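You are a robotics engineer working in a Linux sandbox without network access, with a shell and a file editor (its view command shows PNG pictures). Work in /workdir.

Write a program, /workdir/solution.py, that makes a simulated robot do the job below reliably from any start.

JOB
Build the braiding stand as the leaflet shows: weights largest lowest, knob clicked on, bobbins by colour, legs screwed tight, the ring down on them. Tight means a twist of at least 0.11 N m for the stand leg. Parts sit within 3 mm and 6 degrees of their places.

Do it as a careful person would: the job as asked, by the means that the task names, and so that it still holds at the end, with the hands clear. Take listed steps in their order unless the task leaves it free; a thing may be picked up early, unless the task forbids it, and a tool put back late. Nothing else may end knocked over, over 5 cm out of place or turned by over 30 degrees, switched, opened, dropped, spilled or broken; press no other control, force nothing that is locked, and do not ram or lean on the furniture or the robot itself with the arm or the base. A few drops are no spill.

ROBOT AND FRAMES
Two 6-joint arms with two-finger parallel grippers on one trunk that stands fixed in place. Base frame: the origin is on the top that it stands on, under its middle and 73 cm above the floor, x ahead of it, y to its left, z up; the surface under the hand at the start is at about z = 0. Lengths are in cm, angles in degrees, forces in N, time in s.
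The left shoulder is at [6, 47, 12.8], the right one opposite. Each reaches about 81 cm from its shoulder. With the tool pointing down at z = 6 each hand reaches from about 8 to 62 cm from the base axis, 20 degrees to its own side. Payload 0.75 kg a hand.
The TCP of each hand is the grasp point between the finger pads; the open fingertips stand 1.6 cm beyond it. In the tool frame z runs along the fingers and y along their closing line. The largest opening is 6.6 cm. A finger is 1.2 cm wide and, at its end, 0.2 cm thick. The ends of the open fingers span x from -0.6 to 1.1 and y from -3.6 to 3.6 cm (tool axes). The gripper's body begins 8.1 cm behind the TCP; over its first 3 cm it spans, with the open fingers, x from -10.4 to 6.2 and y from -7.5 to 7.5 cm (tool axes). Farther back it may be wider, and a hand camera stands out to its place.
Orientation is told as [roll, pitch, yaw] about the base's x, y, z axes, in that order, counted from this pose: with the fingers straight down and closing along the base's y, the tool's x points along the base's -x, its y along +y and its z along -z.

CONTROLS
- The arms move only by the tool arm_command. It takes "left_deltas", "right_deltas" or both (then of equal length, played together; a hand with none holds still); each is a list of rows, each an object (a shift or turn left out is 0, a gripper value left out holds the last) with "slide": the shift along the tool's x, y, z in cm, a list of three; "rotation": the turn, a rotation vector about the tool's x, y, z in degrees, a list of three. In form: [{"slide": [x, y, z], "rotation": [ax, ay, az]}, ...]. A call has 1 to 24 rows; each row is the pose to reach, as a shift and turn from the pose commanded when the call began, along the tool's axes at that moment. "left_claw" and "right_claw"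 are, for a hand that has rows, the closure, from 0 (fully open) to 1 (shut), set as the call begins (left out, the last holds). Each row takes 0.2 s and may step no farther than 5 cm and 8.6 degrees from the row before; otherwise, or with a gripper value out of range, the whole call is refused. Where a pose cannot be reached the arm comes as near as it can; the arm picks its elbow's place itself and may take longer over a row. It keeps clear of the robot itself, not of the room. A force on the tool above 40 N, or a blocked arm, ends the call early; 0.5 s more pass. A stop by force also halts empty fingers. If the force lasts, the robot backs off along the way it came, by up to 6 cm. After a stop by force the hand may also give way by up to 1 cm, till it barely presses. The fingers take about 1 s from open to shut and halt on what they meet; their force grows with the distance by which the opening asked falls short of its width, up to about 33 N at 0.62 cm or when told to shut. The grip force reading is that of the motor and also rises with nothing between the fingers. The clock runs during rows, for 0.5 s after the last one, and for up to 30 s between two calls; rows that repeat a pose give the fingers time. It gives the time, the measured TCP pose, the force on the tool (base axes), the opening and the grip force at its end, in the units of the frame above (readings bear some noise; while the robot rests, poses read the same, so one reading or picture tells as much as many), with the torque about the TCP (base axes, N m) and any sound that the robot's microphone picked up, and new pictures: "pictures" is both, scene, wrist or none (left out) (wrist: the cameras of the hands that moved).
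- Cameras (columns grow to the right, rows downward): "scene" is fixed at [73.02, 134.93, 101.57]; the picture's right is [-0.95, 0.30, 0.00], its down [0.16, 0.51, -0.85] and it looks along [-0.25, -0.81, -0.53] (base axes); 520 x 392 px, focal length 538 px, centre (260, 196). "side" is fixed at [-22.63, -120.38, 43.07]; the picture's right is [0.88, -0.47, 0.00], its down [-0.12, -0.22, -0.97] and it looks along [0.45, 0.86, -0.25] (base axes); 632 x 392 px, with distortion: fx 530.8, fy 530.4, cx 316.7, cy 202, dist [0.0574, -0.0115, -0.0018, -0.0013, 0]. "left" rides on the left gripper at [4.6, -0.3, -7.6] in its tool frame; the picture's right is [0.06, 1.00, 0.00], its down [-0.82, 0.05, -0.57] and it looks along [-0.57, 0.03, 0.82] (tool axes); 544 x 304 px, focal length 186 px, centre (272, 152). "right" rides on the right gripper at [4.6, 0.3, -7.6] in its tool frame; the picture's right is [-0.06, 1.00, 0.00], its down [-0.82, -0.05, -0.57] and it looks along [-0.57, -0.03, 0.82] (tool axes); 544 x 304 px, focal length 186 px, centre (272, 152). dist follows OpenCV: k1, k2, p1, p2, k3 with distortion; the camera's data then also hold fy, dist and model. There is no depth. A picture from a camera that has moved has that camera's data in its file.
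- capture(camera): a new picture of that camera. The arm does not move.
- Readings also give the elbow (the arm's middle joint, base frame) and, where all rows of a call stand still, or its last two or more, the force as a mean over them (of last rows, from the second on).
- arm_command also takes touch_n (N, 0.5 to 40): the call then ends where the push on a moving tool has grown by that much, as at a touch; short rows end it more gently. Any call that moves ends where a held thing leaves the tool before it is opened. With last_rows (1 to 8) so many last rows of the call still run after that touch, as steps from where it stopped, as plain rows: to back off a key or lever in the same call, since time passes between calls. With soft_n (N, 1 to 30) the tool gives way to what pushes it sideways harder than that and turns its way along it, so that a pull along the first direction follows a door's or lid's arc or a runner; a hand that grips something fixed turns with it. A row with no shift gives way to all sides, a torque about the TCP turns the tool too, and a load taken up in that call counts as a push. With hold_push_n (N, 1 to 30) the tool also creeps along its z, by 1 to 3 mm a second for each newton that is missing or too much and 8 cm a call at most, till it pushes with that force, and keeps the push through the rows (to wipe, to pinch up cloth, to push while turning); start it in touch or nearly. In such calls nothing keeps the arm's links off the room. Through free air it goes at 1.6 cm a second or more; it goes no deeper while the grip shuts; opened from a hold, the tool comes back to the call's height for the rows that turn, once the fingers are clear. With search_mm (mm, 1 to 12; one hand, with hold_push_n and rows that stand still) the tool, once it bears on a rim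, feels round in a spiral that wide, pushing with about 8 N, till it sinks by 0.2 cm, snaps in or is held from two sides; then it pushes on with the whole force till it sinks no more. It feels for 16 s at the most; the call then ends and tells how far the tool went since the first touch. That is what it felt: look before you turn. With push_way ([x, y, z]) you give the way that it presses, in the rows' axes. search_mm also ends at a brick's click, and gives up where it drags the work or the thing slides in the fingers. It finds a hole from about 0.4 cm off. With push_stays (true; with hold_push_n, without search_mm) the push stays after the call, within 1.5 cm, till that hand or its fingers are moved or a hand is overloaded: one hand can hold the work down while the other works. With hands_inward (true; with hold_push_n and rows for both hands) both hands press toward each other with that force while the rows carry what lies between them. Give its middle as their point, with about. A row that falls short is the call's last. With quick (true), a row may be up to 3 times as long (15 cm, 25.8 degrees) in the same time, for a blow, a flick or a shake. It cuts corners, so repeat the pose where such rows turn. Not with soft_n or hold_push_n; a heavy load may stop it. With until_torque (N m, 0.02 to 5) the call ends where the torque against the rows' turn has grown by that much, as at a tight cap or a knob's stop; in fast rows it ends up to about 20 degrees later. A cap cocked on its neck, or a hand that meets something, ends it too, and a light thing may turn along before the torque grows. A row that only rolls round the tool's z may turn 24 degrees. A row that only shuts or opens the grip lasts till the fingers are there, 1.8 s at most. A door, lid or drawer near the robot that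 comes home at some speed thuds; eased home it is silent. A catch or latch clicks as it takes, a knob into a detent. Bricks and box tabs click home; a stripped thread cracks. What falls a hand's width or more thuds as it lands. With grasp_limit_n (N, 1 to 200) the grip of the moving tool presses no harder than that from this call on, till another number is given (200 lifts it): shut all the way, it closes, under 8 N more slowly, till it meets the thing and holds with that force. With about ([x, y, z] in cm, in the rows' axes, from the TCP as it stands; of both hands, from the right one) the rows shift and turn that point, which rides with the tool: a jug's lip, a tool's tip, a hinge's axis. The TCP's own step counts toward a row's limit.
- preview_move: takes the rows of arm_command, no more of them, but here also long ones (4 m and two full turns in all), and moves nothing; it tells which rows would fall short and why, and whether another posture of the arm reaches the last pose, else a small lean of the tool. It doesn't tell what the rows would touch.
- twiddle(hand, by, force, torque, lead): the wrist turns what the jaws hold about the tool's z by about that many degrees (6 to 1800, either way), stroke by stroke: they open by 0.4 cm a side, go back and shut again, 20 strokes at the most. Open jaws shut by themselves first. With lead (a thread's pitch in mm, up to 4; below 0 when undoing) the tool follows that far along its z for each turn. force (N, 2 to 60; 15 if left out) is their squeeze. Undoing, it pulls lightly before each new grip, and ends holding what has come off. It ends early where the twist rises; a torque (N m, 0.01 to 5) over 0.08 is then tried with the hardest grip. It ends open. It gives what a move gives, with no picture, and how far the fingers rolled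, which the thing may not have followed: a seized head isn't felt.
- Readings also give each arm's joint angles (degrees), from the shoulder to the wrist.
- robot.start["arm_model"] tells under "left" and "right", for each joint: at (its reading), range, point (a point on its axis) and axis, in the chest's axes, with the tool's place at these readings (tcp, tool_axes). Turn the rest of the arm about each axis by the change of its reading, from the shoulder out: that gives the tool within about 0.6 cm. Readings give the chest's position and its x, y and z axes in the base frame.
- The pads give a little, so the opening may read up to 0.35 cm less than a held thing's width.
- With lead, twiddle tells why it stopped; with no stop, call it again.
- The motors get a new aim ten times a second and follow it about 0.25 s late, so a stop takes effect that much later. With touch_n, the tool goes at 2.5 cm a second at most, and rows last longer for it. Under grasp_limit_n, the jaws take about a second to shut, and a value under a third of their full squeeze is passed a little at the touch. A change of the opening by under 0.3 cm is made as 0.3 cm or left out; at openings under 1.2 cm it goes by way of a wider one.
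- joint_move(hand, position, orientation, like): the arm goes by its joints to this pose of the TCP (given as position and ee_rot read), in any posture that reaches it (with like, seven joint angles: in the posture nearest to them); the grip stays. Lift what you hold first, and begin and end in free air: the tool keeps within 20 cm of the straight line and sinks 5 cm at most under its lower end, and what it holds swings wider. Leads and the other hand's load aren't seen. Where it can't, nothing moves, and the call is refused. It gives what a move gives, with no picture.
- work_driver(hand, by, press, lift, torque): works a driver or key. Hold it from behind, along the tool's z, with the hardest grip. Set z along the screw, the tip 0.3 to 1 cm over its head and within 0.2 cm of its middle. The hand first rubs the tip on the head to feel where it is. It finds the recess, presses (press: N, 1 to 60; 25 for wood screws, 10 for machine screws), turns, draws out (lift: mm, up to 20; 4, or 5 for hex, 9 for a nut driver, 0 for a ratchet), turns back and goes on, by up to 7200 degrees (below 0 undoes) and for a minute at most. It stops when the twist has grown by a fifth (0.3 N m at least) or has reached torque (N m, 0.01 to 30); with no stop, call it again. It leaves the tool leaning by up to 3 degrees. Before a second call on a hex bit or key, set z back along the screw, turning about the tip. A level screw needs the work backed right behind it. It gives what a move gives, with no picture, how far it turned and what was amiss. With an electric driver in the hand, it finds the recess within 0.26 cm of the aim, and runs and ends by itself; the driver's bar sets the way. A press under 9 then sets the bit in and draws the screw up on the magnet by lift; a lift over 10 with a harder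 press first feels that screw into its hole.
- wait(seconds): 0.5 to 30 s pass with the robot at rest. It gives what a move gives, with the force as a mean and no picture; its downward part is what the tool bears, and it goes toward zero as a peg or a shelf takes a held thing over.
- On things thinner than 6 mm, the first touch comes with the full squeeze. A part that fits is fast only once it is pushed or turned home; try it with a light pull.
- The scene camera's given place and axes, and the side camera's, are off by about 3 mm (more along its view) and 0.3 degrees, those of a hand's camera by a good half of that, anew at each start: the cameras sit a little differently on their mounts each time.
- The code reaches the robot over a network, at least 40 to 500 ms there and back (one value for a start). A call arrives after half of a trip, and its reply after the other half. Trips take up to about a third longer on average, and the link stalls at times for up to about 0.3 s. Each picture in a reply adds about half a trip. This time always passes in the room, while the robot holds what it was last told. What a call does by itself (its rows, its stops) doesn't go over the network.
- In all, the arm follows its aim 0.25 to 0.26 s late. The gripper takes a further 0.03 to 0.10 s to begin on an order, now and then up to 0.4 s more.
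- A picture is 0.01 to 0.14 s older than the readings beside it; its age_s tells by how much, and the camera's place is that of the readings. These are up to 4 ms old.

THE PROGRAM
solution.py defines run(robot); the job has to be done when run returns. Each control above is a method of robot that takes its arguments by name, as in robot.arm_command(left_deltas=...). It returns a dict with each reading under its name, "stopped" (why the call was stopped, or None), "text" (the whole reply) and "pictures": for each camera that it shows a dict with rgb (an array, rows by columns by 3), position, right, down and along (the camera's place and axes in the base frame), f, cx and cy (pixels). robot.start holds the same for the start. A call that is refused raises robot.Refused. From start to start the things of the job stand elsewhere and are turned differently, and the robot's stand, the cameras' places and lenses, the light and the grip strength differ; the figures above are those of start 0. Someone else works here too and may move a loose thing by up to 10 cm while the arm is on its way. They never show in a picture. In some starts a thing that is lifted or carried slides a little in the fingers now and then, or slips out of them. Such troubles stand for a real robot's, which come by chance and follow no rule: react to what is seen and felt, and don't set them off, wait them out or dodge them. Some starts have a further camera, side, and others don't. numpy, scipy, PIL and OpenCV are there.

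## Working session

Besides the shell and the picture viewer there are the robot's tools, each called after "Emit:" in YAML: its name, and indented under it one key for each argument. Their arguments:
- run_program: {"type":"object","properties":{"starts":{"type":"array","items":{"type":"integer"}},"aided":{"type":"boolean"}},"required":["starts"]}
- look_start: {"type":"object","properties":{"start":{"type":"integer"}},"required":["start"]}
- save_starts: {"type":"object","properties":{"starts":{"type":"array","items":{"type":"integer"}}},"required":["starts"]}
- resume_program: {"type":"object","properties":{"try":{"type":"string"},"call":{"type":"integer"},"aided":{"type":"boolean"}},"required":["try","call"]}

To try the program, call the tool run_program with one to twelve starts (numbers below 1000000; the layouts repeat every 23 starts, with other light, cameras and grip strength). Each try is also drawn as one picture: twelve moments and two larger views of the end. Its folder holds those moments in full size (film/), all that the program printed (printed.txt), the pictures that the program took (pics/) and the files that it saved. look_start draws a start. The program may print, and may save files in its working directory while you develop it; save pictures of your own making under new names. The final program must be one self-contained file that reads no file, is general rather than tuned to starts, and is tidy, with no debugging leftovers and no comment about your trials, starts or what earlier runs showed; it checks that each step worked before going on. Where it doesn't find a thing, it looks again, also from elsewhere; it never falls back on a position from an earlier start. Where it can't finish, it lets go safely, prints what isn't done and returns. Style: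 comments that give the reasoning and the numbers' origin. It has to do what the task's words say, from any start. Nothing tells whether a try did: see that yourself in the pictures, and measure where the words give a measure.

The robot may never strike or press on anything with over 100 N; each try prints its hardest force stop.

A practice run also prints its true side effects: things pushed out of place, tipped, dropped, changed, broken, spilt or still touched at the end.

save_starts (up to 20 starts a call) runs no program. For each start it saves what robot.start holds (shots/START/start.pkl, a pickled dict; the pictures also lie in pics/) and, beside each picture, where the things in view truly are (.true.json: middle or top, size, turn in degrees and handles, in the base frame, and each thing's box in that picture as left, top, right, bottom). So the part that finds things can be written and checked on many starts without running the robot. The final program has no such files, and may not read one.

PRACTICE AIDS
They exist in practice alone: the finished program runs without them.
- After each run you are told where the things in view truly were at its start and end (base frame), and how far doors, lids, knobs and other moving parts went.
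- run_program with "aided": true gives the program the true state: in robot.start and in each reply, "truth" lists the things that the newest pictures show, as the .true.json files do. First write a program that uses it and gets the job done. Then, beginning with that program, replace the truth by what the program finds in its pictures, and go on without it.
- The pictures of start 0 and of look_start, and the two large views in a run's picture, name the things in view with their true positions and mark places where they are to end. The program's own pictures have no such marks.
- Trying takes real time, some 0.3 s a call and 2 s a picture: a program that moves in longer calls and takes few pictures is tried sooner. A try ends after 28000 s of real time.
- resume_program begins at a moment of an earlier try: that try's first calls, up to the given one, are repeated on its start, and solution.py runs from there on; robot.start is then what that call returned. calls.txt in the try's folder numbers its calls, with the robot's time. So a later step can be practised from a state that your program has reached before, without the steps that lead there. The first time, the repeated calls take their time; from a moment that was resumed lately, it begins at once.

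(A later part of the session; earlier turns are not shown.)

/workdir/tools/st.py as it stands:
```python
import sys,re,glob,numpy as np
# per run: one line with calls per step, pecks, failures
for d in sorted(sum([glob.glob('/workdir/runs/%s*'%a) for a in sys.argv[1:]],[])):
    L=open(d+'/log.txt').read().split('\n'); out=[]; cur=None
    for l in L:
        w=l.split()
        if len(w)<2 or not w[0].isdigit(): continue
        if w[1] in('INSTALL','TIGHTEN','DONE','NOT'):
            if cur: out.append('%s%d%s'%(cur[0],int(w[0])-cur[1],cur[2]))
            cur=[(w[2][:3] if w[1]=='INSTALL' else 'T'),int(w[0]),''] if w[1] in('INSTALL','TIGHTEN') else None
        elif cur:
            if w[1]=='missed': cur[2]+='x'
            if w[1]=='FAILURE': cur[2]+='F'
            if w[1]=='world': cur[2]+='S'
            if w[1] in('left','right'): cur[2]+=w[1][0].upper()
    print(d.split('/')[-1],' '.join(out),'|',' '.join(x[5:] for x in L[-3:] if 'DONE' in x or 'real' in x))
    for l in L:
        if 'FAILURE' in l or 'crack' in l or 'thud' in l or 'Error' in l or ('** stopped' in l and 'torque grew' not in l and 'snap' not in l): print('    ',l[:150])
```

Emit:
run_program:
  starts: [322,189,314,336,330,365,366,362,377,327,341,40]

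```text
start 322: the program ran to its end; ended at 1445 s after 863 calls; force stops 0; side effects: none; picture: runs/052_start322/film.png
truly, at the start (base frame, cm): braiding stand base middle [36.2, -2.0, 4.1], turned -83.0 degrees; largest counterweight middle [44.3, -38.5, 0.6], turned -36.0 degrees; large counterweight middle [53.6, -28.7, 0.6], turned -22.0 degrees; small counterweight middle [25.0, -34.1, 0.6], turned -127.0 degrees; smallest counterweight middle [31.5, -47.4, 0.6], turned 113.0 degrees; braiding bobbin middle [42.1, -19.8, 1.8], turned -119.0 degrees; braiding bobbin middle [23.2, -46.2, 1.8], turned -7.0 degrees; braiding bobbin middle [11.7, -11.2, 1.8], turned 109.0 degrees; braiding bobbin middle [35.5, -34.9, 1.8], turned -150.0 degrees; braiding bobbin middle [25.9, -40.5, 1.8], turned 104.0 degrees; braiding bobbin middle [13.2, -22.5, 1.8], turned -109.0 degrees; braiding bobbin middle [23.3, -25.1, 1.8], turned 32.0 degrees; braiding bobbin middle [34.1, -19.7, 1.8], turned -63.0 degrees; top ring middle [39.9, 26.7, 0.8], turned -68.0 degrees; weight knob middle [47.3, -27.9, 1.1], turned -88.0 degrees; stand leg middle [19.1, 31.9, 8.7], turned -105.0 degrees
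truly, at the end (base frame, cm): braiding stand base middle [35.7, -1.8, 4.1], turned -82.0 degrees; largest counterweight middle [35.7, -1.9, 2.8], turned 48.0 degrees; large counterweight middle [35.7, -1.8, 4.0], turned -75.0 degrees; small counterweight middle [35.7, -1.8, 5.2], turned -131.0 degrees; smallest counterweight middle [35.7, -1.8, 6.4], turned 177.0 degrees; braiding bobbin middle [45.2, -3.6, 4.0], turned -89.0 degrees; braiding bobbin middle [26.2, 0.0, 4.0], turned 90.0 degrees; braiding bobbin middle [44.3, 2.5, 4.0], turned 152.0 degrees; braiding bobbin middle [27.0, -6.2, 4.0], turned -128.0 degrees; braiding bobbin middle [33.9, -11.4, 4.0], turned 111.0 degrees; braiding bobbin middle [37.5, 7.7, 4.0], turned -163.0 degrees; braiding bobbin middle [40.0, -10.5, 4.0], turned 31.0 degrees; braiding bobbin middle [31.4, 6.8, 4.0], turned -44.0 degrees; top ring middle [35.7, -1.8, 16.0], turned -172.0 degrees; weight knob middle [35.7, -1.8, 8.2], turned -35.0 degrees; stand leg middle [40.2, -5.2, 9.5], turned -97.0 degrees

start 189: the program ran to its end; ended at 1634 s after 846 calls; force stops 0; side effects: none; picture: runs/052_start189/film.png
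truly, at the start (base frame, cm): braiding stand base middle [20.4, 8.6, 4.1], turned -3.0 degrees; largest counterweight middle [8.8, -16.9, 0.6], turned -161.0 degrees; large counterweight middle [40.7, 6.6, 0.6], turned -98.0 degrees; small counterweight middle [11.1, -30.9, 0.6], turned -91.0 degrees; smallest counterweight middle [62.9, -17.0, 0.6], turned 141.0 degrees; braiding bobbin middle [39.4, -7.4, 1.8], turned -91.0 degrees; braiding bobbin middle [34.2, -25.9, 1.8], turned 74.0 degrees; braiding bobbin middle [26.1, -11.6, 1.8], turned -111.0 degrees; braiding bobbin middle [46.7, -17.1, 1.8], turned -78.0 degrees; braiding bobbin middle [41.5, -25.0, 1.8], turned 179.0 degrees; braiding bobbin middle [19.3, -9.9, 1.8], turned -149.0 degrees; braiding bobbin middle [32.0, -15.3, 1.8], turned 160.0 degrees; braiding bobbin middle [33.1, -7.6, 1.8], turned -98.0 degrees; top ring middle [36.0, 32.9, 0.8], turned -82.0 degrees; weight knob middle [41.9, -16.8, 1.1], turned -86.0 degrees; stand leg middle [21.2, 41.8, 8.7], turned -94.0 degrees
truly, at the end (base frame, cm): braiding stand base middle [20.0, 8.8, 4.1], turned -3.0 degrees; largest counterweight middle [20.0, 8.7, 2.8], turned -165.0 degrees; large counterweight middle [20.0, 8.8, 4.0], turned -129.0 degrees; small counterweight middle [20.0, 8.8, 5.2], turned 146.0 degrees; braiding bobbin middle [23.6, 17.8, 4.0], turned 169.0 degrees; braiding bobbin middle [16.4, -0.2, 4.0], turned 72.0 degrees; braiding bobbin middle [17.4, 18.2, 4.0], turned -69.0 degrees; braiding bobbin middle [22.5, -0.6, 4.0], turned -67.0 degrees; braiding bobbin middle [29.0, 5.1, 4.0], turned -132.0 degrees; braiding bobbin middle [11.0, 12.4, 4.0], turned -145.0 degrees; braiding bobbin middle [10.7, 6.2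, 4.0], turned -130.0 degrees; braiding bobbin middle [29.3, 11.3, 4.0], turned -101.0 degrees; top ring middle [20.0, 8.7, 16.0], turned -93.0 degrees; weight knob middle [20.0, 8.8, 8.2], turned -13.0 degrees; stand leg middle [16.3, 13.0, 9.5], turned -175.0 degrees; stand leg middle [24.2, 12.5, 9.5], turned -88.0 degrees

start 314: the program ran to its end; ended at 1620 s after 839 calls; force stops 0; side effects: none; picture: runs/052_start314/film.png
truly, at the start (base frame, cm): braiding stand base middle [34.4, -1.4, 4.1], turned -90.0 degrees; largest counterweight middle [6.5, -21.5, 0.6], turned -148.0 degrees; large counterweight middle [42.1, -20.4, 0.6], turned -100.0 degrees; small counterweight middle [50.4, -30.9, 0.6], turned 35.0 degrees; smallest counterweight middle [22.9, -48.4, 0.6], turned 41.0 degrees; braiding bobbin middle [29.0, -25.0, 1.8], turned 113.0 degrees; braiding bobbin middle [19.5, -35.7, 1.8], turned -86.0 degrees; braiding bobbin middle [13.6, -9.5, 1.8], turned -110.0 degrees; braiding bobbin middle [37.9, -28.3, 1.8], turned -85.0 degrees; braiding bobbin middle [32.2, -38.9, 1.8], turned -91.0 degrees; braiding bobbin middle [17.3, -22.7, 1.8], turned 178.0 degrees; braiding bobbin middle [26.2, -32.9, 1.8], turned -126.0 degrees; braiding bobbin middle [30.5, -18.5, 1.8], turned -117.0 degrees; top ring middle [40.8, 27.6, 0.8], turned 1.0 degrees; weight knob middle [41.5, -36.8, 1.1], turned -78.0 degrees; stand leg middle [12.7, 29.7, 8.7], turned -93.0 degrees
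truly, at the end (base frame, cm): braiding stand base middle [33.9, -2.1, 4.1], turned -89.0 degrees; largest counterweight middle [33.9, -2.2, 2.8], turned -148.0 degrees; large counterweight middle [33.9, -2.1, 4.0], turned -57.0 degrees; small counterweight middle [33.9, -2.1, 5.2], turned 78.0 degrees; smallest counterweight middle [33.9, -2.1, 6.4], turned -155.0 degrees; braiding bobbin middle [43.1, -5.1, 4.0], turned 129.0 degrees; braiding bobbin middle [24.7, 0.9, 4.0], turned -54.0 degrees; braiding bobbin middle [43.0, 1.1, 4.0], turned -67.0 degrees; braiding bobbin middle [24.7, -5.3, 4.0], turned -38.0 degrees; braiding bobbin middle [36.9, 7.2, 4.0], turned -38.0 degrees; braiding bobbin middle [30.9, -11.3, 4.0], turned 127.0 degrees; braiding bobbin middle [37.1, -11.3, 4.0], turned -111.0 degrees; braiding bobbin middle [30.7, 7.1, 4.0], turned -98.0 degrees; top ring middle [33.9, -2.2, 16.0], turned -89.0 degrees; weight knob middle [33.9, -2.1, 8.2], turned -33.0 degrees; stand leg middle [30.0, -6.2, 9.5], turned -94.0 degrees

start 336: the program ran to its end; ended at 1673 s after 844 calls; force stops 0; side effects: none; picture: runs/052_start336/film.png
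truly, at the start (base frame, cm): braiding stand base middle [32.7, 10.0, 4.1], turned -88.0 degrees; largest counterweight middle [9.4, -17.1, 0.6], turned 8.0 degrees; large counterweight middle [60.2, -24.2, 0.6], turned 103.0 degrees; small counterweight middle [44.0, -10.4, 0.6], turned -32.0 degrees; smallest counterweight middle [25.2, -33.7, 0.6], turned -46.0 degrees; braiding bobbin middle [24.9, -12.1, 1.8], turned 87.0 degrees; braiding bobbin middle [18.5, -27.0, 1.8], turned 77.0 degrees; braiding bobbin middle [9.8, -1.0, 1.8], turned -117.0 degrees; braiding bobbin middle [33.4, -14.9, 1.8], turned -71.0 degrees; braiding bobbin middle [45.1, -29.6, 1.8], turned -118.0 degrees; braiding bobbin middle [19.5, -18.8, 1.8], turned 113.0 degrees; braiding bobbin middle [32.3, -27.6, 1.8], turned -110.0 degrees; braiding bobbin middle [22.1, -6.4, 1.8], turned -125.0 degrees; top ring middle [37.4, 34.6, 0.8], turned -74.0 degrees; weight knob middle [50.5, -17.8, 1.1], turned 118.0 degrees; stand leg middle [22.2, 43.2, 8.7], turned -73.0 degrees
truly, at the end (base frame, cm): braiding stand base middle [32.4, 10.4, 4.1], turned -88.0 degrees; largest counterweight middle [32.3, 10.4, 2.8], turned 13.0 degrees; large counterweight middle [32.4, 10.3, 4.0], turned 105.0 degrees; small counterweight middle [32.4, 10.4, 5.2], turned -15.0 degrees; smallest counterweight middle [32.4, 10.4, 6.4], turned 30.0 degrees; braiding bobbin middle [41.6, 7.6, 4.0], turned 84.0 degrees; braiding bobbin middle [23.1, 13.2, 4.0], turned 139.0 degrees; braiding bobbin middle [41.5, 13.8, 4.0], turned 25.0 degrees; braiding bobbin middle [23.3, 6.9, 4.0], turned -36.0 degrees; braiding bobbin middle [29.6, 1.0, 4.0], turned -118.0 degrees; braiding bobbin middle [35.1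, 19.7, 4.0], turned -168.0 degrees; braiding bobbin middle [29.0, 19.4, 4.0], turned -77.0 degrees; braiding bobbin middle [35.8, 1.3, 4.0], turned -109.0 degrees; top ring middle [32.4, 10.4, 16.0], turned -88.0 degrees; weight knob middle [32.4, 10.4, 8.2], turned 150.0 degrees; stand leg middle [28.2, 14.2, 9.5], turned -117.0 degrees

start 330: the program ran to its end; ended at 1690 s after 880 calls; force stops 0; side effects: none; picture: runs/052_start330/film.png
truly, at the start (base frame, cm): braiding stand base middle [25.3, -1.6, 4.1], turned -6.0 degrees; largest counterweight middle [49.5, -26.5, 0.6], turned -89.0 degrees; large counterweight middle [18.9, -33.8, 0.6], turned -27.0 degrees; small counterweight middle [39.5, -30.5, 0.6], turned -82.0 degrees; smallest counterweight middle [40.9, -16.6, 0.6], turned -179.0 degrees; braiding bobbin middle [31.5, -24.7, 1.8], turned -97.0 degrees; braiding bobbin middle [28.0, -37.9, 1.8], turned 49.0 degrees; braiding bobbin middle [25.7, -18.5, 1.8], turned -84.0 degrees; braiding bobbin middle [41.8, -23.7, 1.8], turned -8.0 degrees; braiding bobbin middle [42.9, -43.3, 1.8], turned 28.0 degrees; braiding bobbin middle [15.2, -19.8, 1.8], turned 79.0 degrees; braiding bobbin middle [29.5, -30.7, 1.8], turned -98.0 degrees; braiding bobbin middle [34.4, -18.7, 1.8], turned -98.0 degrees; top ring middle [41.8, 22.9, 0.8], turned -175.0 degrees; weight knob middle [56.9, -29.8, 1.1], turned 84.0 degrees; stand leg middle [27.4, 32.4, 8.7], turned -125.0 degrees
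truly, at the end (base frame, cm): braiding stand base middle [25.1, -2.0, 4.1], turned -5.0 degrees; largest counterweight middle [25.1, -2.0, 2.8], turned -80.0 degrees; large counterweight middle [25.1, -2.0, 4.0], turned 26.0 degrees; small counterweight middle [25.1, -2.0, 5.2], turned -58.0 degrees; smallest counterweight middle [25.1, -2.0, 6.4], turned -173.0 degrees; braiding bobbin middle [21.2, -11.0, 4.0], turned -133.0 degrees; braiding bobbin middle [29.0, 6.9, 4.0], turned 47.0 degrees; braiding bobbin middle [22.8, 7.4, 4.0], turned -77.0 degrees; braiding bobbin middle [27.5, -11.4, 4.0], turned 34.0 degrees; braiding bobbin middle [34.0, -5.9, 4.0], turned 76.0 degrees; braiding bobbin middle [16.2, 1.8, 4.0], turned 88.0 degrees; braiding bobbin middle [34.5, 0.3, 4.0], turned -75.0 degrees; braiding bobbin middle [15.7, -4.4, 4.0], turned -87.0 degrees; top ring middle [25.1, -2.0, 16.0], turned 175.0 degrees; weight knob middle [25.1, -2.0, 8.2], turned 33.0 degrees; stand leg middle [28.8, -6.4, 9.5], turned -140.0 degrees
Mishap: the right arm was stopped: stopped in row 8 (right hand): the held thing left the tool; the commanded pose is now the measured one

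start 365: the program ran to its end; ended at 1591 s after 800 calls; force stops 0; side effects: none; picture: runs/052_start365/film.png
truly, at the start (base frame, cm): braiding stand base middle [33.4, -2.1, 4.1], turned -93.0 degrees; largest counterweight middle [45.3, -25.5, 0.6], turned -155.0 degrees; large counterweight middle [40.6, -43.9, 0.6], turned 169.0 degrees; small counterweight middle [59.7, -38.5, 0.6], turned 4.0 degrees; smallest counterweight middle [26.4, -36.7, 0.6], turned 99.0 degrees; braiding bobbin middle [41.1, -18.2, 1.8], turned -75.0 degrees; braiding bobbin middle [20.3, -45.0, 1.8], turned 109.0 degrees; braiding bobbin middle [17.1, -10.0, 1.8], turned -91.0 degrees; braiding bobbin middle [30.5, -26.4, 1.8], turned 122.0 degrees; braiding bobbin middle [37.0, -37.7, 1.8], turned -19.0 degrees; braiding bobbin middle [13.8, -23.9, 1.8], turned 178.0 degrees; braiding bobbin middle [5.5, -28.1, 1.8], turned -29.0 degrees; braiding bobbin middle [35.1, -18.9, 1.8], turned -14.0 degrees; top ring middle [37.0, 25.7, 0.8], turned -41.0 degrees; weight knob middle [43.4, -38.1, 1.1], turned -87.0 degrees; stand leg middle [11.1, 32.4, 8.7], turned -69.0 degrees
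truly, at the end (base frame, cm): braiding stand base middle [33.4, -2.3, 4.1], turned -92.0 degrees; largest counterweight middle [33.4, -2.3, 2.8], turned -51.0 degrees; large counterweight middle [33.3, -2.3, 4.0], turned -89.0 degrees; small counterweight middle [33.4, -2.2, 5.2], turned -86.0 degrees; smallest counterweight middle [33.4, -2.3, 6.4], turned 131.0 degrees; braiding bobbin middle [42.5, -5.8, 4.0], turned -55.0 degrees; braiding bobbin middle [24.3, 1.2, 4.0], turned -14.0 degrees; braiding bobbin middle [42.7, 0.4, 4.0], turned -116.0 degrees; braiding bobbin middle [24.1, -5.1, 4.0], turned 167.0 degrees; braiding bobbin middle [29.9, -11.4, 4.0], turned -18.0 degrees; braiding bobbin middle [36.8, 6.7, 4.0], turned 162.0 degrees; braiding bobbin middle [36.1, -11.6, 4.0], turned -68.0 degrees; braiding bobbin middle [30.7, 7.0, 4.0], turned -11.0 degrees; top ring middle [33.4, -2.3, 16.0], turned -92.0 degrees; weight knob middle [33.4, -2.3, 8.2], turned -43.0 degrees; stand leg middle [37.3, -6.4, 9.5], turned -100.0 degrees

start 366: the program ran to its end; ended at 1458 s after 839 calls; force stops 0; side effects: none; picture: runs/052_start366/film.png
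truly, at the start (base frame, cm): braiding stand base middle [24.4, -1.3, 4.1], turned 7.0 degrees; largest counterweight middle [28.1, -45.6, 0.6], turned 88.0 degrees; large counterweight middle [39.4, -46.4, 0.6], turned 158.0 degrees; small counterweight middle [54.0, -39.8, 0.6], turned -139.0 degrees; smallest counterweight middle [46.5, -12.5, 0.6], turned -87.0 degrees; braiding bobbin middle [35.6, -18.6, 1.8], turned -173.0 degrees; braiding bobbin middle [24.8, -37.6, 1.8], turned 20.0 degrees; braiding bobbin middle [14.5, -19.1, 1.8], turned 32.0 degrees; braiding bobbin middle [45.4, -21.2, 1.8], turned -89.0 degrees; braiding bobbin middle [36.2, -31.5, 1.8], turned -109.0 degrees; braiding bobbin middle [29.1, -26.9, 1.8], turned 106.0 degrees; braiding bobbin middle [7.4, -29.7, 1.8], turned 23.0 degrees; braiding bobbin middle [28.4, -20.4, 1.8], turned -94.0 degrees; top ring middle [37.6, 29.5, 0.8], turned -55.0 degrees; weight knob middle [48.2, -34.4, 1.1], turned -102.0 degrees; stand leg middle [7.7, 30.7, 8.7], turned -51.0 degrees
truly, at the end (base frame, cm): braiding stand base middle [24.3, -1.8, 4.1], turned 8.0 degrees; largest counterweight middle [24.2, -1.8, 2.8], turned 155.0 degrees; large counterweight middle [24.2, -1.7, 4.0], turned -118.0 degrees; small counterweight middle [24.3, -1.7, 5.2], turned -71.0 degrees; smallest counterweight middle [24.2, -1.8, 6.4], turned -64.0 degrees; braiding bobbin middle [26.0, 7.7, 4.0], turned -178.0 degrees; braiding bobbin middle [22.6, -11.3, 4.0], turned 15.0 degrees; braiding bobbin middle [28.6, -10.4, 4.0], turned 10.0 degrees; braiding bobbin middle [19.9, 6.9, 4.0], turned -44.0 degrees; braiding bobbin middle [33.8, -3.4, 4.0], turned -72.0 degrees; braiding bobbin middle [14.7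, -0.1, 4.0], turned 136.0 degrees; braiding bobbin middle [15.6, -6.2, 4.0], turned 48.0 degrees; braiding bobbin middle [32.9, 2.7, 4.0], turned -100.0 degrees; top ring middle [24.3, -1.8, 16.0], turned -82.0 degrees; weight knob middle [24.3, -1.8, 8.2], turned -48.0 degrees; stand leg middle [28.8, -5.1, 9.5], turned -40.0 degrees

start 362: the program ran to its end; ended at 1475 s after 823 calls; force stops 0; side effects: none; picture: runs/052_start362/film.png
truly, at the start (base frame, cm): braiding stand base middle [26.4, 5.1, 4.1], turned -84.0 degrees; largest counterweight middle [8.9, -26.1, 0.6], turned 110.0 degrees; large counterweight middle [59.7, -25.0, 0.6], turned 150.0 degrees; small counterweight middle [41.1, -23.9, 0.6], turned 81.0 degrees; smallest counterweight middle [8.6, -9.3, 0.6], turned 102.0 degrees; braiding bobbin middle [35.1, -21.0, 1.8], turned -95.0 degrees; braiding bobbin middle [19.5, -36.3, 1.8], turned 148.0 degrees; braiding bobbin middle [17.5, -14.4, 1.8], turned 149.0 degrees; braiding bobbin middle [46.2, -17.7, 1.8], turned 137.0 degrees; braiding bobbin middle [46.8, -43.1, 1.8], turned -30.0 degrees; braiding bobbin middle [28.2, -16.9, 1.8], turned -118.0 degrees; braiding bobbin middle [35.1, -30.3, 1.8], turned -147.0 degrees; braiding bobbin middle [38.7, -11.9, 1.8], turned -78.0 degrees; top ring middle [40.4, 32.0, 0.8], turned -99.0 degrees; weight knob middle [50.2, -31.7, 1.1], turned 179.0 degrees; stand leg middle [25.9, 40.8, 8.7], turned -92.0 degrees
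truly, at the end (base frame, cm): braiding stand base middle [26.8, 5.7, 4.1], turned -81.0 degrees; largest counterweight middle [26.7, 5.8, 2.8], turned 119.0 degrees; large counterweight middle [26.8, 5.7, 4.0], turned -156.0 degrees; small counterweight middle [26.8, 5.8, 5.2], turned 179.0 degrees; smallest counterweight middle [26.7, 5.7, 6.4], turned 113.0 degrees; braiding bobbin middle [36.4, 4.2, 4.0], turned -72.0 degrees; braiding bobbin middle [17.2, 7.3, 4.0], turned 157.0 degrees; braiding bobbin middle [35.3, 10.4, 4.0], turned 174.0 degrees; braiding bobbin middle [18.2, 1.1, 4.0], turned 151.0 degrees; braiding bobbin middle [25.2, -3.9, 4.0], turned -28.0 degrees; braiding bobbin middle [28.3, 15.3, 4.0], turned -103.0 degrees; braiding bobbin middle [31.3, -2.8, 4.0], turned -108.0 degrees; braiding bobbin middle [22.2, 14.3, 4.0], turned -37.0 degrees; top ring middle [26.8, 5.7, 16.0], turned -171.0 degrees; stand leg middle [22.2, 9.0, 9.5], turned -159.0 degrees; stand leg middle [30.1, 10.4, 9.5], turned -83.0 degrees

start 377: the program ran to its end; ended at 1441 s after 833 calls; force stops 0; side effects: none; picture: runs/052_start377/film.png
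truly, at the start (base frame, cm): braiding stand base middle [29.0, 4.0, 4.1], turned -90.0 degrees; largest counterweight middle [49.4, -27.3, 0.6], turned -169.0 degrees; large counterweight middle [42.2, -15.1, 0.6], turned -98.0 degrees; small counterweight middle [34.7, -28.3, 0.6], turned -112.0 degrees; smallest counterweight middle [32.0, -36.9, 0.6], turned -114.0 degrees; braiding bobbin middle [24.1, -19.4, 1.8], turned 66.0 degrees; braiding bobbin middle [10.2, -35.0, 1.8], turned -27.0 degrees; braiding bobbin middle [15.2, -11.3, 1.8], turned 55.0 degrees; braiding bobbin middle [26.1, -28.6, 1.8], turned -77.0 degrees; braiding bobbin middle [12.4, -26.3, 1.8], turned -150.0 degrees; braiding bobbin middle [8.1, -9.2, 1.8], turned 106.0 degrees; braiding bobbin middle [9.0, -18.2, 1.8], turned -74.0 degrees; braiding bobbin middle [34.5, -13.6, 1.8], turned 36.0 degrees; top ring middle [36.4, 31.7, 0.8], turned -76.0 degrees; weight knob middle [25.6, -13.1, 1.1], turned 171.0 degrees; stand leg middle [16.3, 37.1, 8.7], turned -103.0 degrees
truly, at the end (base frame, cm): braiding stand base middle [29.1, 3.9, 4.1], turned -89.0 degrees; largest counterweight middle [29.0, 3.8, 2.8], turned -108.0 degrees; large counterweight middle [29.0, 3.8, 4.0], turned 6.0 degrees; small counterweight middle [29.0, 3.9, 5.2], turned -80.0 degrees; braiding bobbin middle [38.3, 0.8, 4.0], turned 67.0 degrees; braiding bobbin middle [19.9, 6.9, 4.0], turned 175.0 degrees; braiding bobbin middle [38.2, 7.1, 4.0], turned 87.0 degrees; braiding bobbin middle [19.9, 0.7, 4.0], turned -38.0 degrees; braiding bobbin middle [26.1, -5.3, 4.0], turned 166.0 degrees; braiding bobbin middle [32.0, 13.1, 4.0], turned 151.0 degrees; braiding bobbin middle [32.3, -5.3, 4.0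], turned -97.0 degrees; braiding bobbin middle [25.8, 13.0, 4.0], turned 65.0 degrees; top ring middle [29.1, 3.9, 16.0], turned -89.0 degrees; stand leg middle [25.0, 7.8, 9.5], turned -133.0 degrees; stand leg middle [33.0, 7.9, 9.5], turned -54.0 degrees; stand leg middle [25.1, -0.2, 9.5], turned -69.0 degrees

start 327: the program ran to its end; ended at 1878 s after 931 calls; force stops 0; side effects: none; picture: runs/052_start327/film.png
truly, at the start (base frame, cm): braiding stand base middle [20.4, 8.6, 4.1], turned -3.0 degrees; largest counterweight middle [8.8, -16.9, 0.6], turned -161.0 degrees; large counterweight middle [40.7, 6.6, 0.6], turned -98.0 degrees; small counterweight middle [11.1, -30.9, 0.6], turned -91.0 degrees; smallest counterweight middle [62.9, -17.0, 0.6], turned 141.0 degrees; braiding bobbin middle [39.4, -7.4, 1.8], turned -91.0 degrees; braiding bobbin middle [34.2, -25.9, 1.8], turned 74.0 degrees; braiding bobbin middle [26.1, -11.6, 1.8], turned -111.0 degrees; braiding bobbin middle [46.7, -17.1, 1.8], turned -78.0 degrees; braiding bobbin middle [41.5, -25.0, 1.8], turned 179.0 degrees; braiding bobbin middle [19.3, -9.9, 1.8], turned -149.0 degrees; braiding bobbin middle [32.0, -15.3, 1.8], turned 160.0 degrees; braiding bobbin middle [33.1, -7.6, 1.8], turned -98.0 degrees; top ring middle [36.0, 32.9, 0.8], turned -82.0 degrees; weight knob middle [41.9, -16.8, 1.1], turned -86.0 degrees; stand leg middle [21.2, 41.8, 8.7], turned -94.0 degrees
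truly, at the end (base frame, cm): braiding stand base middle [20.1, 9.6, 4.1], turned -2.0 degrees; largest counterweight middle [20.1, 9.5, 2.8], turned -164.0 degrees; large counterweight middle [20.1, 9.6, 4.0], turned -126.0 degrees; small counterweight middle [20.1, 9.5, 5.2], turned 148.0 degrees; smallest counterweight middle [20.2, 9.6, 6.4], turned 128.0 degrees; braiding bobbin middle [23.6, 18.6, 4.0], turned 175.0 degrees; braiding bobbin middle [16.7, 0.4, 4.0], turned 73.0 degrees; braiding bobbin middle [17.3, 18.9, 4.0], turned -72.0 degrees; braiding bobbin middle [22.9, 0.2, 4.0], turned -65.0 degrees; braiding bobbin middle [29.2, 6.1, 4.0], turned -129.0 degrees; braiding bobbin middle [11.0, 13.0, 4.0], turned -144.0 degrees; braiding bobbin middle [10.8, 6.7, 4.0], turned -129.0 degrees; braiding bobbin middle [29.4, 12.3, 4.0], turned -84.0 degrees; top ring middle [20.2, 9.5, 16.0], turned -92.0 degrees; weight knob middle [20.1, 9.6, 8.2], turned -9.0 degrees; stand leg middle [16.3, 13.7, 9.5], turned -157.0 degrees

start 341: the program ran to its end; ended at 1570 s after 847 calls; force stops 0; side effects: none; picture: runs/052_start341/film.png
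truly, at the start (base frame, cm): braiding stand base middle [36.9, -0.7, 4.1], turned -84.0 degrees; largest counterweight middle [48.3, -43.9, 0.6], turned 176.0 degrees; large counterweight middle [11.7, -2.5, 0.6], turned 30.0 degrees; small counterweight middle [47.9, -23.9, 0.6], turned 167.0 degrees; smallest counterweight middle [40.1, -44.6, 0.6], turned 72.0 degrees; braiding bobbin middle [38.8, -25.6, 1.8], turned -100.0 degrees; braiding bobbin middle [23.2, -37.8, 1.8], turned 55.0 degrees; braiding bobbin middle [14.9, -10.6, 1.8], turned -137.0 degrees; braiding bobbin middle [21.7, -24.3, 1.8], turned 2.0 degrees; braiding bobbin middle [37.1, -35.2, 1.8], turned 114.0 degrees; braiding bobbin middle [12.3, -26.1, 1.8], turned 174.0 degrees; braiding bobbin middle [30.8, -35.4, 1.8], turned -76.0 degrees; braiding bobbin middle [30.9, -20.0, 1.8], turned -85.0 degrees; top ring middle [40.1, 31.3, 0.8], turned 107.0 degrees; weight knob middle [56.4, -30.9, 1.1], turned 13.0 degrees; stand leg middle [24.4, 33.5, 8.7], turned -109.0 degrees
truly, at the end (base frame, cm): braiding stand base middle [36.8, -0.9, 4.1], turned -85.0 degrees; largest counterweight middle [36.8, -0.9, 2.8], turned -89.0 degrees; large counterweight middle [36.7, -0.8, 4.0], turned -40.0 degrees; small counterweight middle [36.8, -0.9, 5.2], turned 156.0 degrees; smallest counterweight middle [36.8, -0.8, 6.4], turned 125.0 degrees; braiding bobbin middle [46.2, -3.1, 4.0], turned -58.0 degrees; braiding bobbin middle [27.3, 1.3, 4.0], turned 88.0 degrees; braiding bobbin middle [28.0, -4.8, 4.0], turned -153.0 degrees; braiding bobbin middle [45.7, 3.1, 4.0], turned 27.0 degrees; braiding bobbin middle [34.6, -10.3, 4.0], turned 132.0 degrees; braiding bobbin middle [39.0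, 8.6, 4.0], turned 147.0 degrees; braiding bobbin middle [40.7, -9.8, 4.0], turned -63.0 degrees; braiding bobbin middle [32.9, 7.9, 4.0], turned -60.0 degrees; top ring middle [36.8, -1.0, 16.0], turned 5.0 degrees; weight knob middle [36.8, -0.9, 8.2], turned 123.0 degrees; stand leg middle [41.1, -4.5, 9.5], turned -100.0 degrees
Mishap: the left arm was stopped: stopped in row 24 (left hand): the arm was blocked; the commanded pose is now the measured one
Mishap: the left arm was stopped: stopped in row 12 (left hand): the arm was blocked; the commanded pose is now the measured one

start 40: the program ran to its end; ended at 1431 s after 849 calls; force stops 0; side effects: none; picture: runs/052_start40/film.png
truly, at the start (base frame, cm): braiding stand base middle [26.4, 5.1, 4.1], turned -84.0 degrees; largest counterweight middle [8.9, -26.1, 0.6], turned 110.0 degrees; large counterweight middle [59.7, -25.0, 0.6], turned 150.0 degrees; small counterweight middle [41.1, -23.9, 0.6], turned 81.0 degrees; smallest counterweight middle [8.6, -9.3, 0.6], turned 102.0 degrees; braiding bobbin middle [35.1, -21.0, 1.8], turned -95.0 degrees; braiding bobbin middle [19.5, -36.3, 1.8], turned 148.0 degrees; braiding bobbin middle [17.5, -14.4, 1.8], turned 149.0 degrees; braiding bobbin middle [46.2, -17.7, 1.8], turned 137.0 degrees; braiding bobbin middle [46.8, -43.1, 1.8], turned -30.0 degrees; braiding bobbin middle [28.2, -16.9, 1.8], turned -118.0 degrees; braiding bobbin middle [35.1, -30.3, 1.8], turned -147.0 degrees; braiding bobbin middle [38.7, -11.9, 1.8], turned -78.0 degrees; top ring middle [40.4, 32.0, 0.8], turned -99.0 degrees; weight knob middle [50.2, -31.7, 1.1], turned 179.0 degrees; stand leg middle [25.9, 40.8, 8.7], turned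 -92.0 degrees
truly, at the end (base frame, cm): braiding stand base middle [26.4, 4.8, 4.1], turned -82.0 degrees; largest counterweight middle [26.4, 4.9, 2.8], turned 118.0 degrees; large counterweight middle [26.4, 4.8, 4.0], turned -158.0 degrees; smallest counterweight middle [26.4, 4.9, 6.4], turned 109.0 degrees; braiding bobbin middle [35.9, 3.1, 4.0], turned -89.0 degrees; braiding bobbin middle [16.8, 6.6, 4.0], turned 157.0 degrees; braiding bobbin middle [35.0, 9.3, 4.0], turned 171.0 degrees; braiding bobbin middle [17.7, 0.4, 4.0], turned 149.0 degrees; braiding bobbin middle [24.7, -4.7, 4.0], turned -29.0 degrees; braiding bobbin middle [28.1, 14.4, 4.0], turned -104.0 degrees; braiding bobbin middle [22.0, 13.5, 4.0], turned -29.0 degrees; top ring middle [26.5, 4.8, 16.0], turned -172.0 degrees; weight knob middle [26.4, 4.8, 8.2], turned -125.0 degrees; stand leg middle [21.9, 8.2, 9.5], turned -140.0 degrees; stand leg middle [29.8, 9.4, 9.5], turned -54.0 degrees; stand leg middle [23.0, 0.3, 9.5], turned -121.0 degrees
```

```bash
cd /workdir; python3 tools/st.py 052 2>/dev/null | cut -c1-200 | tail -14; grep -n "FAILURE" -B14 -A6 runs/052_start341/log.txt | cut -c1-170; sed -n 1,140p src/b_arm.py
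```

```text
052_start330 lar25R lar28R sma27R sma57RFSR kno34R yel30R yel30R red32R red30R gre32R gre28R blu28R blu31R leg30L T47 leg34L T60 leg36L T52 leg45Lxx T49 rin51L | DONE real 1391 cpu 107
      159 ** stopped: stopped in row 8 (right hand): the held thing left the tool; the commanded pose is now the measured one heard: None
      159 FAILURE the right arm was stopped: stopped in row 8 (right hand): the held thing left the tool; the commanded pose is now the measured one
052_start336 lar31L lar30R sma27R sma30R kno51Rx yel34L yel33R red31L red28R gre51RL gre29L blu30L blu32R leg32L T46 leg27L T44 leg28L T43 leg28L T44 rin51L | DONE real 1382 cpu 97
052_start341 lar30R lar29R sma32R sma30R kno35R yel30R yel26R red48Rxx red32R gre30R gre33R blu28R blu28R leg29L T51 leg31L T50 leg30L T46 leg29L T47 rin59LFF | DONE real 1340 cpu 98
      837 ** stopped: stopped in row 24 (left hand): the arm was blocked; the commanded pose is now the measured one heard: None
      837 FAILURE the left arm was stopped: stopped in row 24 (left hand): the arm was blocked; the commanded pose is now the measured one
      840 ** stopped: stopped in row 12 (left hand): the arm was blocked; the commanded pose is now the measured one heard: None
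      840 FAILURE the left arm was stopped: stopped in row 12 (left hand): the arm was blocked; the commanded pose is now the measured one
052_start362 lar27R lar32R sma27R sma30L kno33R yel31L yel30R red27R red34R gre32R gre27R blu31R blu29R leg34L T44 leg28L T47 leg33L T44 leg29L T59 rin51L | DONE real 1272 cpu 93
052_start365 lar29R lar28R sma33R sma27R kno31R yel31L yel31R red30R red32R gre27R gre28R blu27R blu28R leg33L T49 leg29L T47 leg28L T49 leg29L T43 rin47L | DONE real 1299 cpu 93
052_start366 lar29R lar32R sma30R sma28R kno32R yel29R yel26R red30R red28R gre28R gre28R blu30R blu30R leg49Lxx T49 leg45Lx T48 leg31L T45 leg31L T46 rin51L | DONE real 1266 cpu 94
052_start377 lar30R lar29R sma29R sma28R kno34R yel32L yel32R red32R red29R gre33R gre31R blu33L blu27R leg29L T45 leg52Lxx T46 leg32L T45 leg28L T43 rin50L | DONE real 1235 cpu 97
052_start40 lar27R lar31R sma32R sma32L kno43RSR yel41Lx yel33R red30R red27R gre29R gre26R blu33R blu31R leg41Lx T43 leg30L T45 leg29L T57 leg30L T44 rin51L | DONE real 1249 cpu 97
771- 823   route 0.0 1
772- 825    poise 0.19 1.67
773- 826    poise 0.16 0.21
774- 827    poise 0.16 0.32
775- 828    poise 0.21 0.81
776- 829    poise 0.12 1.24
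777- 830    sink 18.00 F 1
778- 831    sink 17.03 F 1
779- 832    sink 16.99 F 11
780- 833    sink 17.03 F 11
781- 834    press 18.61568309352842 [-3.3  6.6 15.9] 
782- 836  push 0.17 
783- 836   route 1.3 2
784- 837 ** stopped: stopped in row 24 (left hand): the arm was blocked; the commanded pose is now the measured one heard: None
785: 837 FAILURE the left arm was stopped: stopped in row 24 (left hand): the arm was blocked; the commanded pose is now the measured one
786- 839   route 0.2 2
787- 840 ** stopped: stopped in row 12 (left hand): the arm was blocked; the commanded pose is now the measured one heard: None
788: 840 FAILURE the left arm was stopped: stopped in row 12 (left hand): the arm was blocked; the commanded pose is now the measured one
789- 842   route 0.0 1
790- 844 board [37. -3.  0.] 0.54
791- 844   base 0.48 48 [-1.33  1.52  1.96 -0.01  0.    0.  ]
792- 844   route 0.0 1
793- 846 board [36.5 -0.5  6. ] 0.69
794- 846   base 0.97 143 [ 0.11  0.08  0.06 -0.01  0.05 -0.06]
# ---------------------------------------------------------------- the arm

class Arm:
    """Kinematics and friction-aware motion of one arm.

    Joint vectors are (waist, shoulder, elbow, forearm roll, wrist pitch, tool roll) as the motors
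    read them. The hand truly lies elsewhere; `errors` holds what Calibration has learnt of that.
    """

    LOW = np.array([-170, -100, 19, -100, 12, -168])    # inside the joint ranges, and clear of the
    HIGH = np.array([170, 67, 165, 100, 122, 168])      # stretched elbow and the straight wrist
    # Half the band in which an aim can move without its joint following, from slow ramps.
    FRICTION = np.array([.14, .75, .42, .17, .28, .08])

    def __init__(self, robot, side):
        self.robot, self.side = robot, side
        self.mirror = np.array([1, 1, 1, 1, 1, 1] if side == 'right' else [-1, 1, 1, -1, 1, -1])
        model = robot.start['arm_model'][side]
        points = np.array(model['point'])
        self.shoulder = points[1] + robot.start['chest position']
        upper = points[3] - points[1]
        self.upper = norm(upper)
        self.forearm = norm(points[5] - points[3])
        self.hand = norm(model['tcp'] - points[5])
        # The elbow is offset, so the upper arm leans by this much at a shoulder reading of zero.
        outward = heading(model['at'][0] * self.mirror[0])
        self.crook = np.degrees(np.arctan2(upper @ outward, upper[2])) - model['at'][1]
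        self.errors = np.zeros(15)
        self.heard = ''
        self.read(robot.start)
        self.mount = inverse(self.read_pose) @ camera_pose(robot.start['pictures'][side])
        self.aim = self.q.copy()
        self.aim_known = True
        self.middle = np.zeros(6)           # of each joint's friction band, as aim minus reading
        self.middle_doubt = np.full(6, .3)  # its variance
        self.load = self.held = None        # the kind of part in the fingers, and its pose in the tool

    def chain(self, q):
        """The tool's pose for these joint angles, and its derivative by them."""
        waist = rot_z(q[0])
        forearm = waist @ rot_y(q[1] + q[2])
        rolled = forearm @ rot_z(q[3])
        axes = rolled @ rot_y(q[4]) @ rot_z(q[5])
        elbow = self.shoulder + self.upper * (waist @ rot_y(q[1] + self.crook))[:, 2]
        wrist = elbow + self.forearm * forearm[:, 2]
        tcp = wrist + self.hand * axes[:, 2]
        spin = np.array([UP, waist[:, 1], waist[:, 1], forearm[:, 2], rolled[:, 1], axes[:, 2]])
        lever = tcp - np.array([self.shoulder, self.shoulder, elbow, wrist, wrist, wrist])
        return pose(tcp, axes), np.vstack([np.radians(np.cross(spin, lever)).T, spin.T])

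    def angles(self, tool):
        """Elbow-up joint angles for a pose; beyond reach, those of the stretched arm."""
        span = tool[:3, 3] - self.hand * tool[:3, 2] - self.shoulder
        a, b = self.upper, self.forearm
        bend = np.arccos(np.clip((span @ span - a * a - b * b) / (2 * a * b), -1, 1))
        lean = (np.arctan2(norm(span[:2]), span[2])
                - np.arctan2(b * np.sin(bend), a + b * np.cos(bend)))
        q = [bearing(span), np.degrees(lean) - self.crook, np.degrees(bend) + self.crook]
        rest = (rot_z(q[0]) @ rot_y(q[1] + q[2])).T @ tool[:3, :3]
        return np.array(q + [bearing(rest[:, 2]), np.degrees(np.arccos(np.clip(rest[2, 2], -1, 1))),
                             bearing([-rest[2, 0], rest[2, 1]])])

    def joint_errors(self, q, errors):
        """True minus read joint angles: an offset each, and sag that grows with the lever."""
        lever = -self.chain(q)[1][2]
        return errors[:6] + lever * np.array([0, errors[6], errors[7], 0, errors[8], 0])

    def tool(self, q=None, errors=None):
        """Where the tool truly is at these readings."""
        q = self.q if q is None else q
        errors = self.errors if errors is None else errors
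        return self.chain(q + self.joint_errors(q, errors))[0]

    def lens(self, errors=None):
        """The camera's true pose in the tool's frame."""
        return displaced(self.mount, (self.errors if errors is None else errors)[9:])

    def readings_for(self, tool):
        """The readings at which the tool truly has this pose."""
        q = self.angles(tool)
        return q - self.joint_errors(q, self.errors)

    def margin(self, tool):
        """Degrees left to the nearest joint limit at this pose; below zero it is out of reach."""
        q = self.readings_for(tool)
        return min((q - self.LOW).min(), (self.HIGH - q).min())

    def refined(self, q, read_pose):
        """Joint readings (rounded to 0.1 degree) sharpened by a finer reading of the pose."""
        at, jacobian = self.chain(q)
        weight = 1 / np.array([.012, .012, .012, .04, .04, .04])
        rows = np.vstack([jacobian * weight[:, None], np.eye(6) / .04])
        wanted = np.r_[difference(read_pose, at) * weight, np.zeros(6)]
        return q + np.linalg.lstsq(rows, wanted, rcond=None)[0]

    def read(self, reply):
        side = self.side
        axes = Rotation.from_euler('xyz', reply[side + '_ee_rot'], degrees=True).as_matrix()
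        self.read_pose = pose(reply[side + '_position'], axes @ TOOL_DOWN)
        joints = np.delete(reply[side + '_joint angles'], 2) * self.mirror
        self.q = self.refined(joints, self.read_pose)
        self.width = reply[side + '_grip_width']
        self.force = np.array(reply[side + '_contact_force'])
        self.heard += str(reply.get('heard') or '')
        self.reply = reply

    def rows_between(self, before, aim):
        """A row may step 5 cm and 8.6 degrees, or 24 degrees if it only rolls."""
        step, joints = difference(self.chain(aim)[0], self.chain(before)[0]), abs(aim - before)
        if norm(step[:3]) < 4.8 and joints.max() < 23 and (norm(step[3:]) < 8.3 or not joints[:5].any()):
            return [aim]
        half = (before + aim) / 2
        return self.rows_between(before, half) + self.rows_between(half, aim)

    def send(self, aims, **options):
        """Plays a list of joint aims in as many rows and calls as that takes."""
        rows = [row for before, aim in zip([self.aim] + aims, aims) for row in self.rows_between(before, aim)]
        while rows:
            # Rotation vectors are ambiguous at half a turn, so a call stays under that.
            count = max(1, sum(abs(row[5] - self.aim[5]) < 170 for row in rows[:24]))
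            batch, rows = rows[:count], rows[count:]
            back = inverse(self.chain(self.aim)[0])
            steps = [back @ self.chain(q)[0] for q in batch]
            deltas = [{'slide': s[:3, 3].round(4).tolist(), 'rotation': turn_of(s[:3, :3]).round(4).tolist()}
                      for s in steps]
            self.read(self.robot.arm_command(**{self.side + '_deltas': deltas}, **options))
            self.aim = batch[-1].copy()
            if 'out of reach' in self.reply['text']:
                self.aim, self.aim_known = self.q + self.middle, False
                raise Failure(f'the {self.side} arm fell short of a pose')
            if self.reply['stopped']:       # the robot then takes the measured pose as its aim
                self.aim, self.aim_known = self.q.copy(), False
                if 'until_torque' in options:
                    return
                raise Failure(f"the {self.side} arm was stopped: {self.reply['stopped']}")

    def follow(self, path, free=True):
        """Moves through a list of joint readings; `free` says that nothing is in touch.

        Each aim leads its reading by the friction in the direction of travel, so all joints set
```

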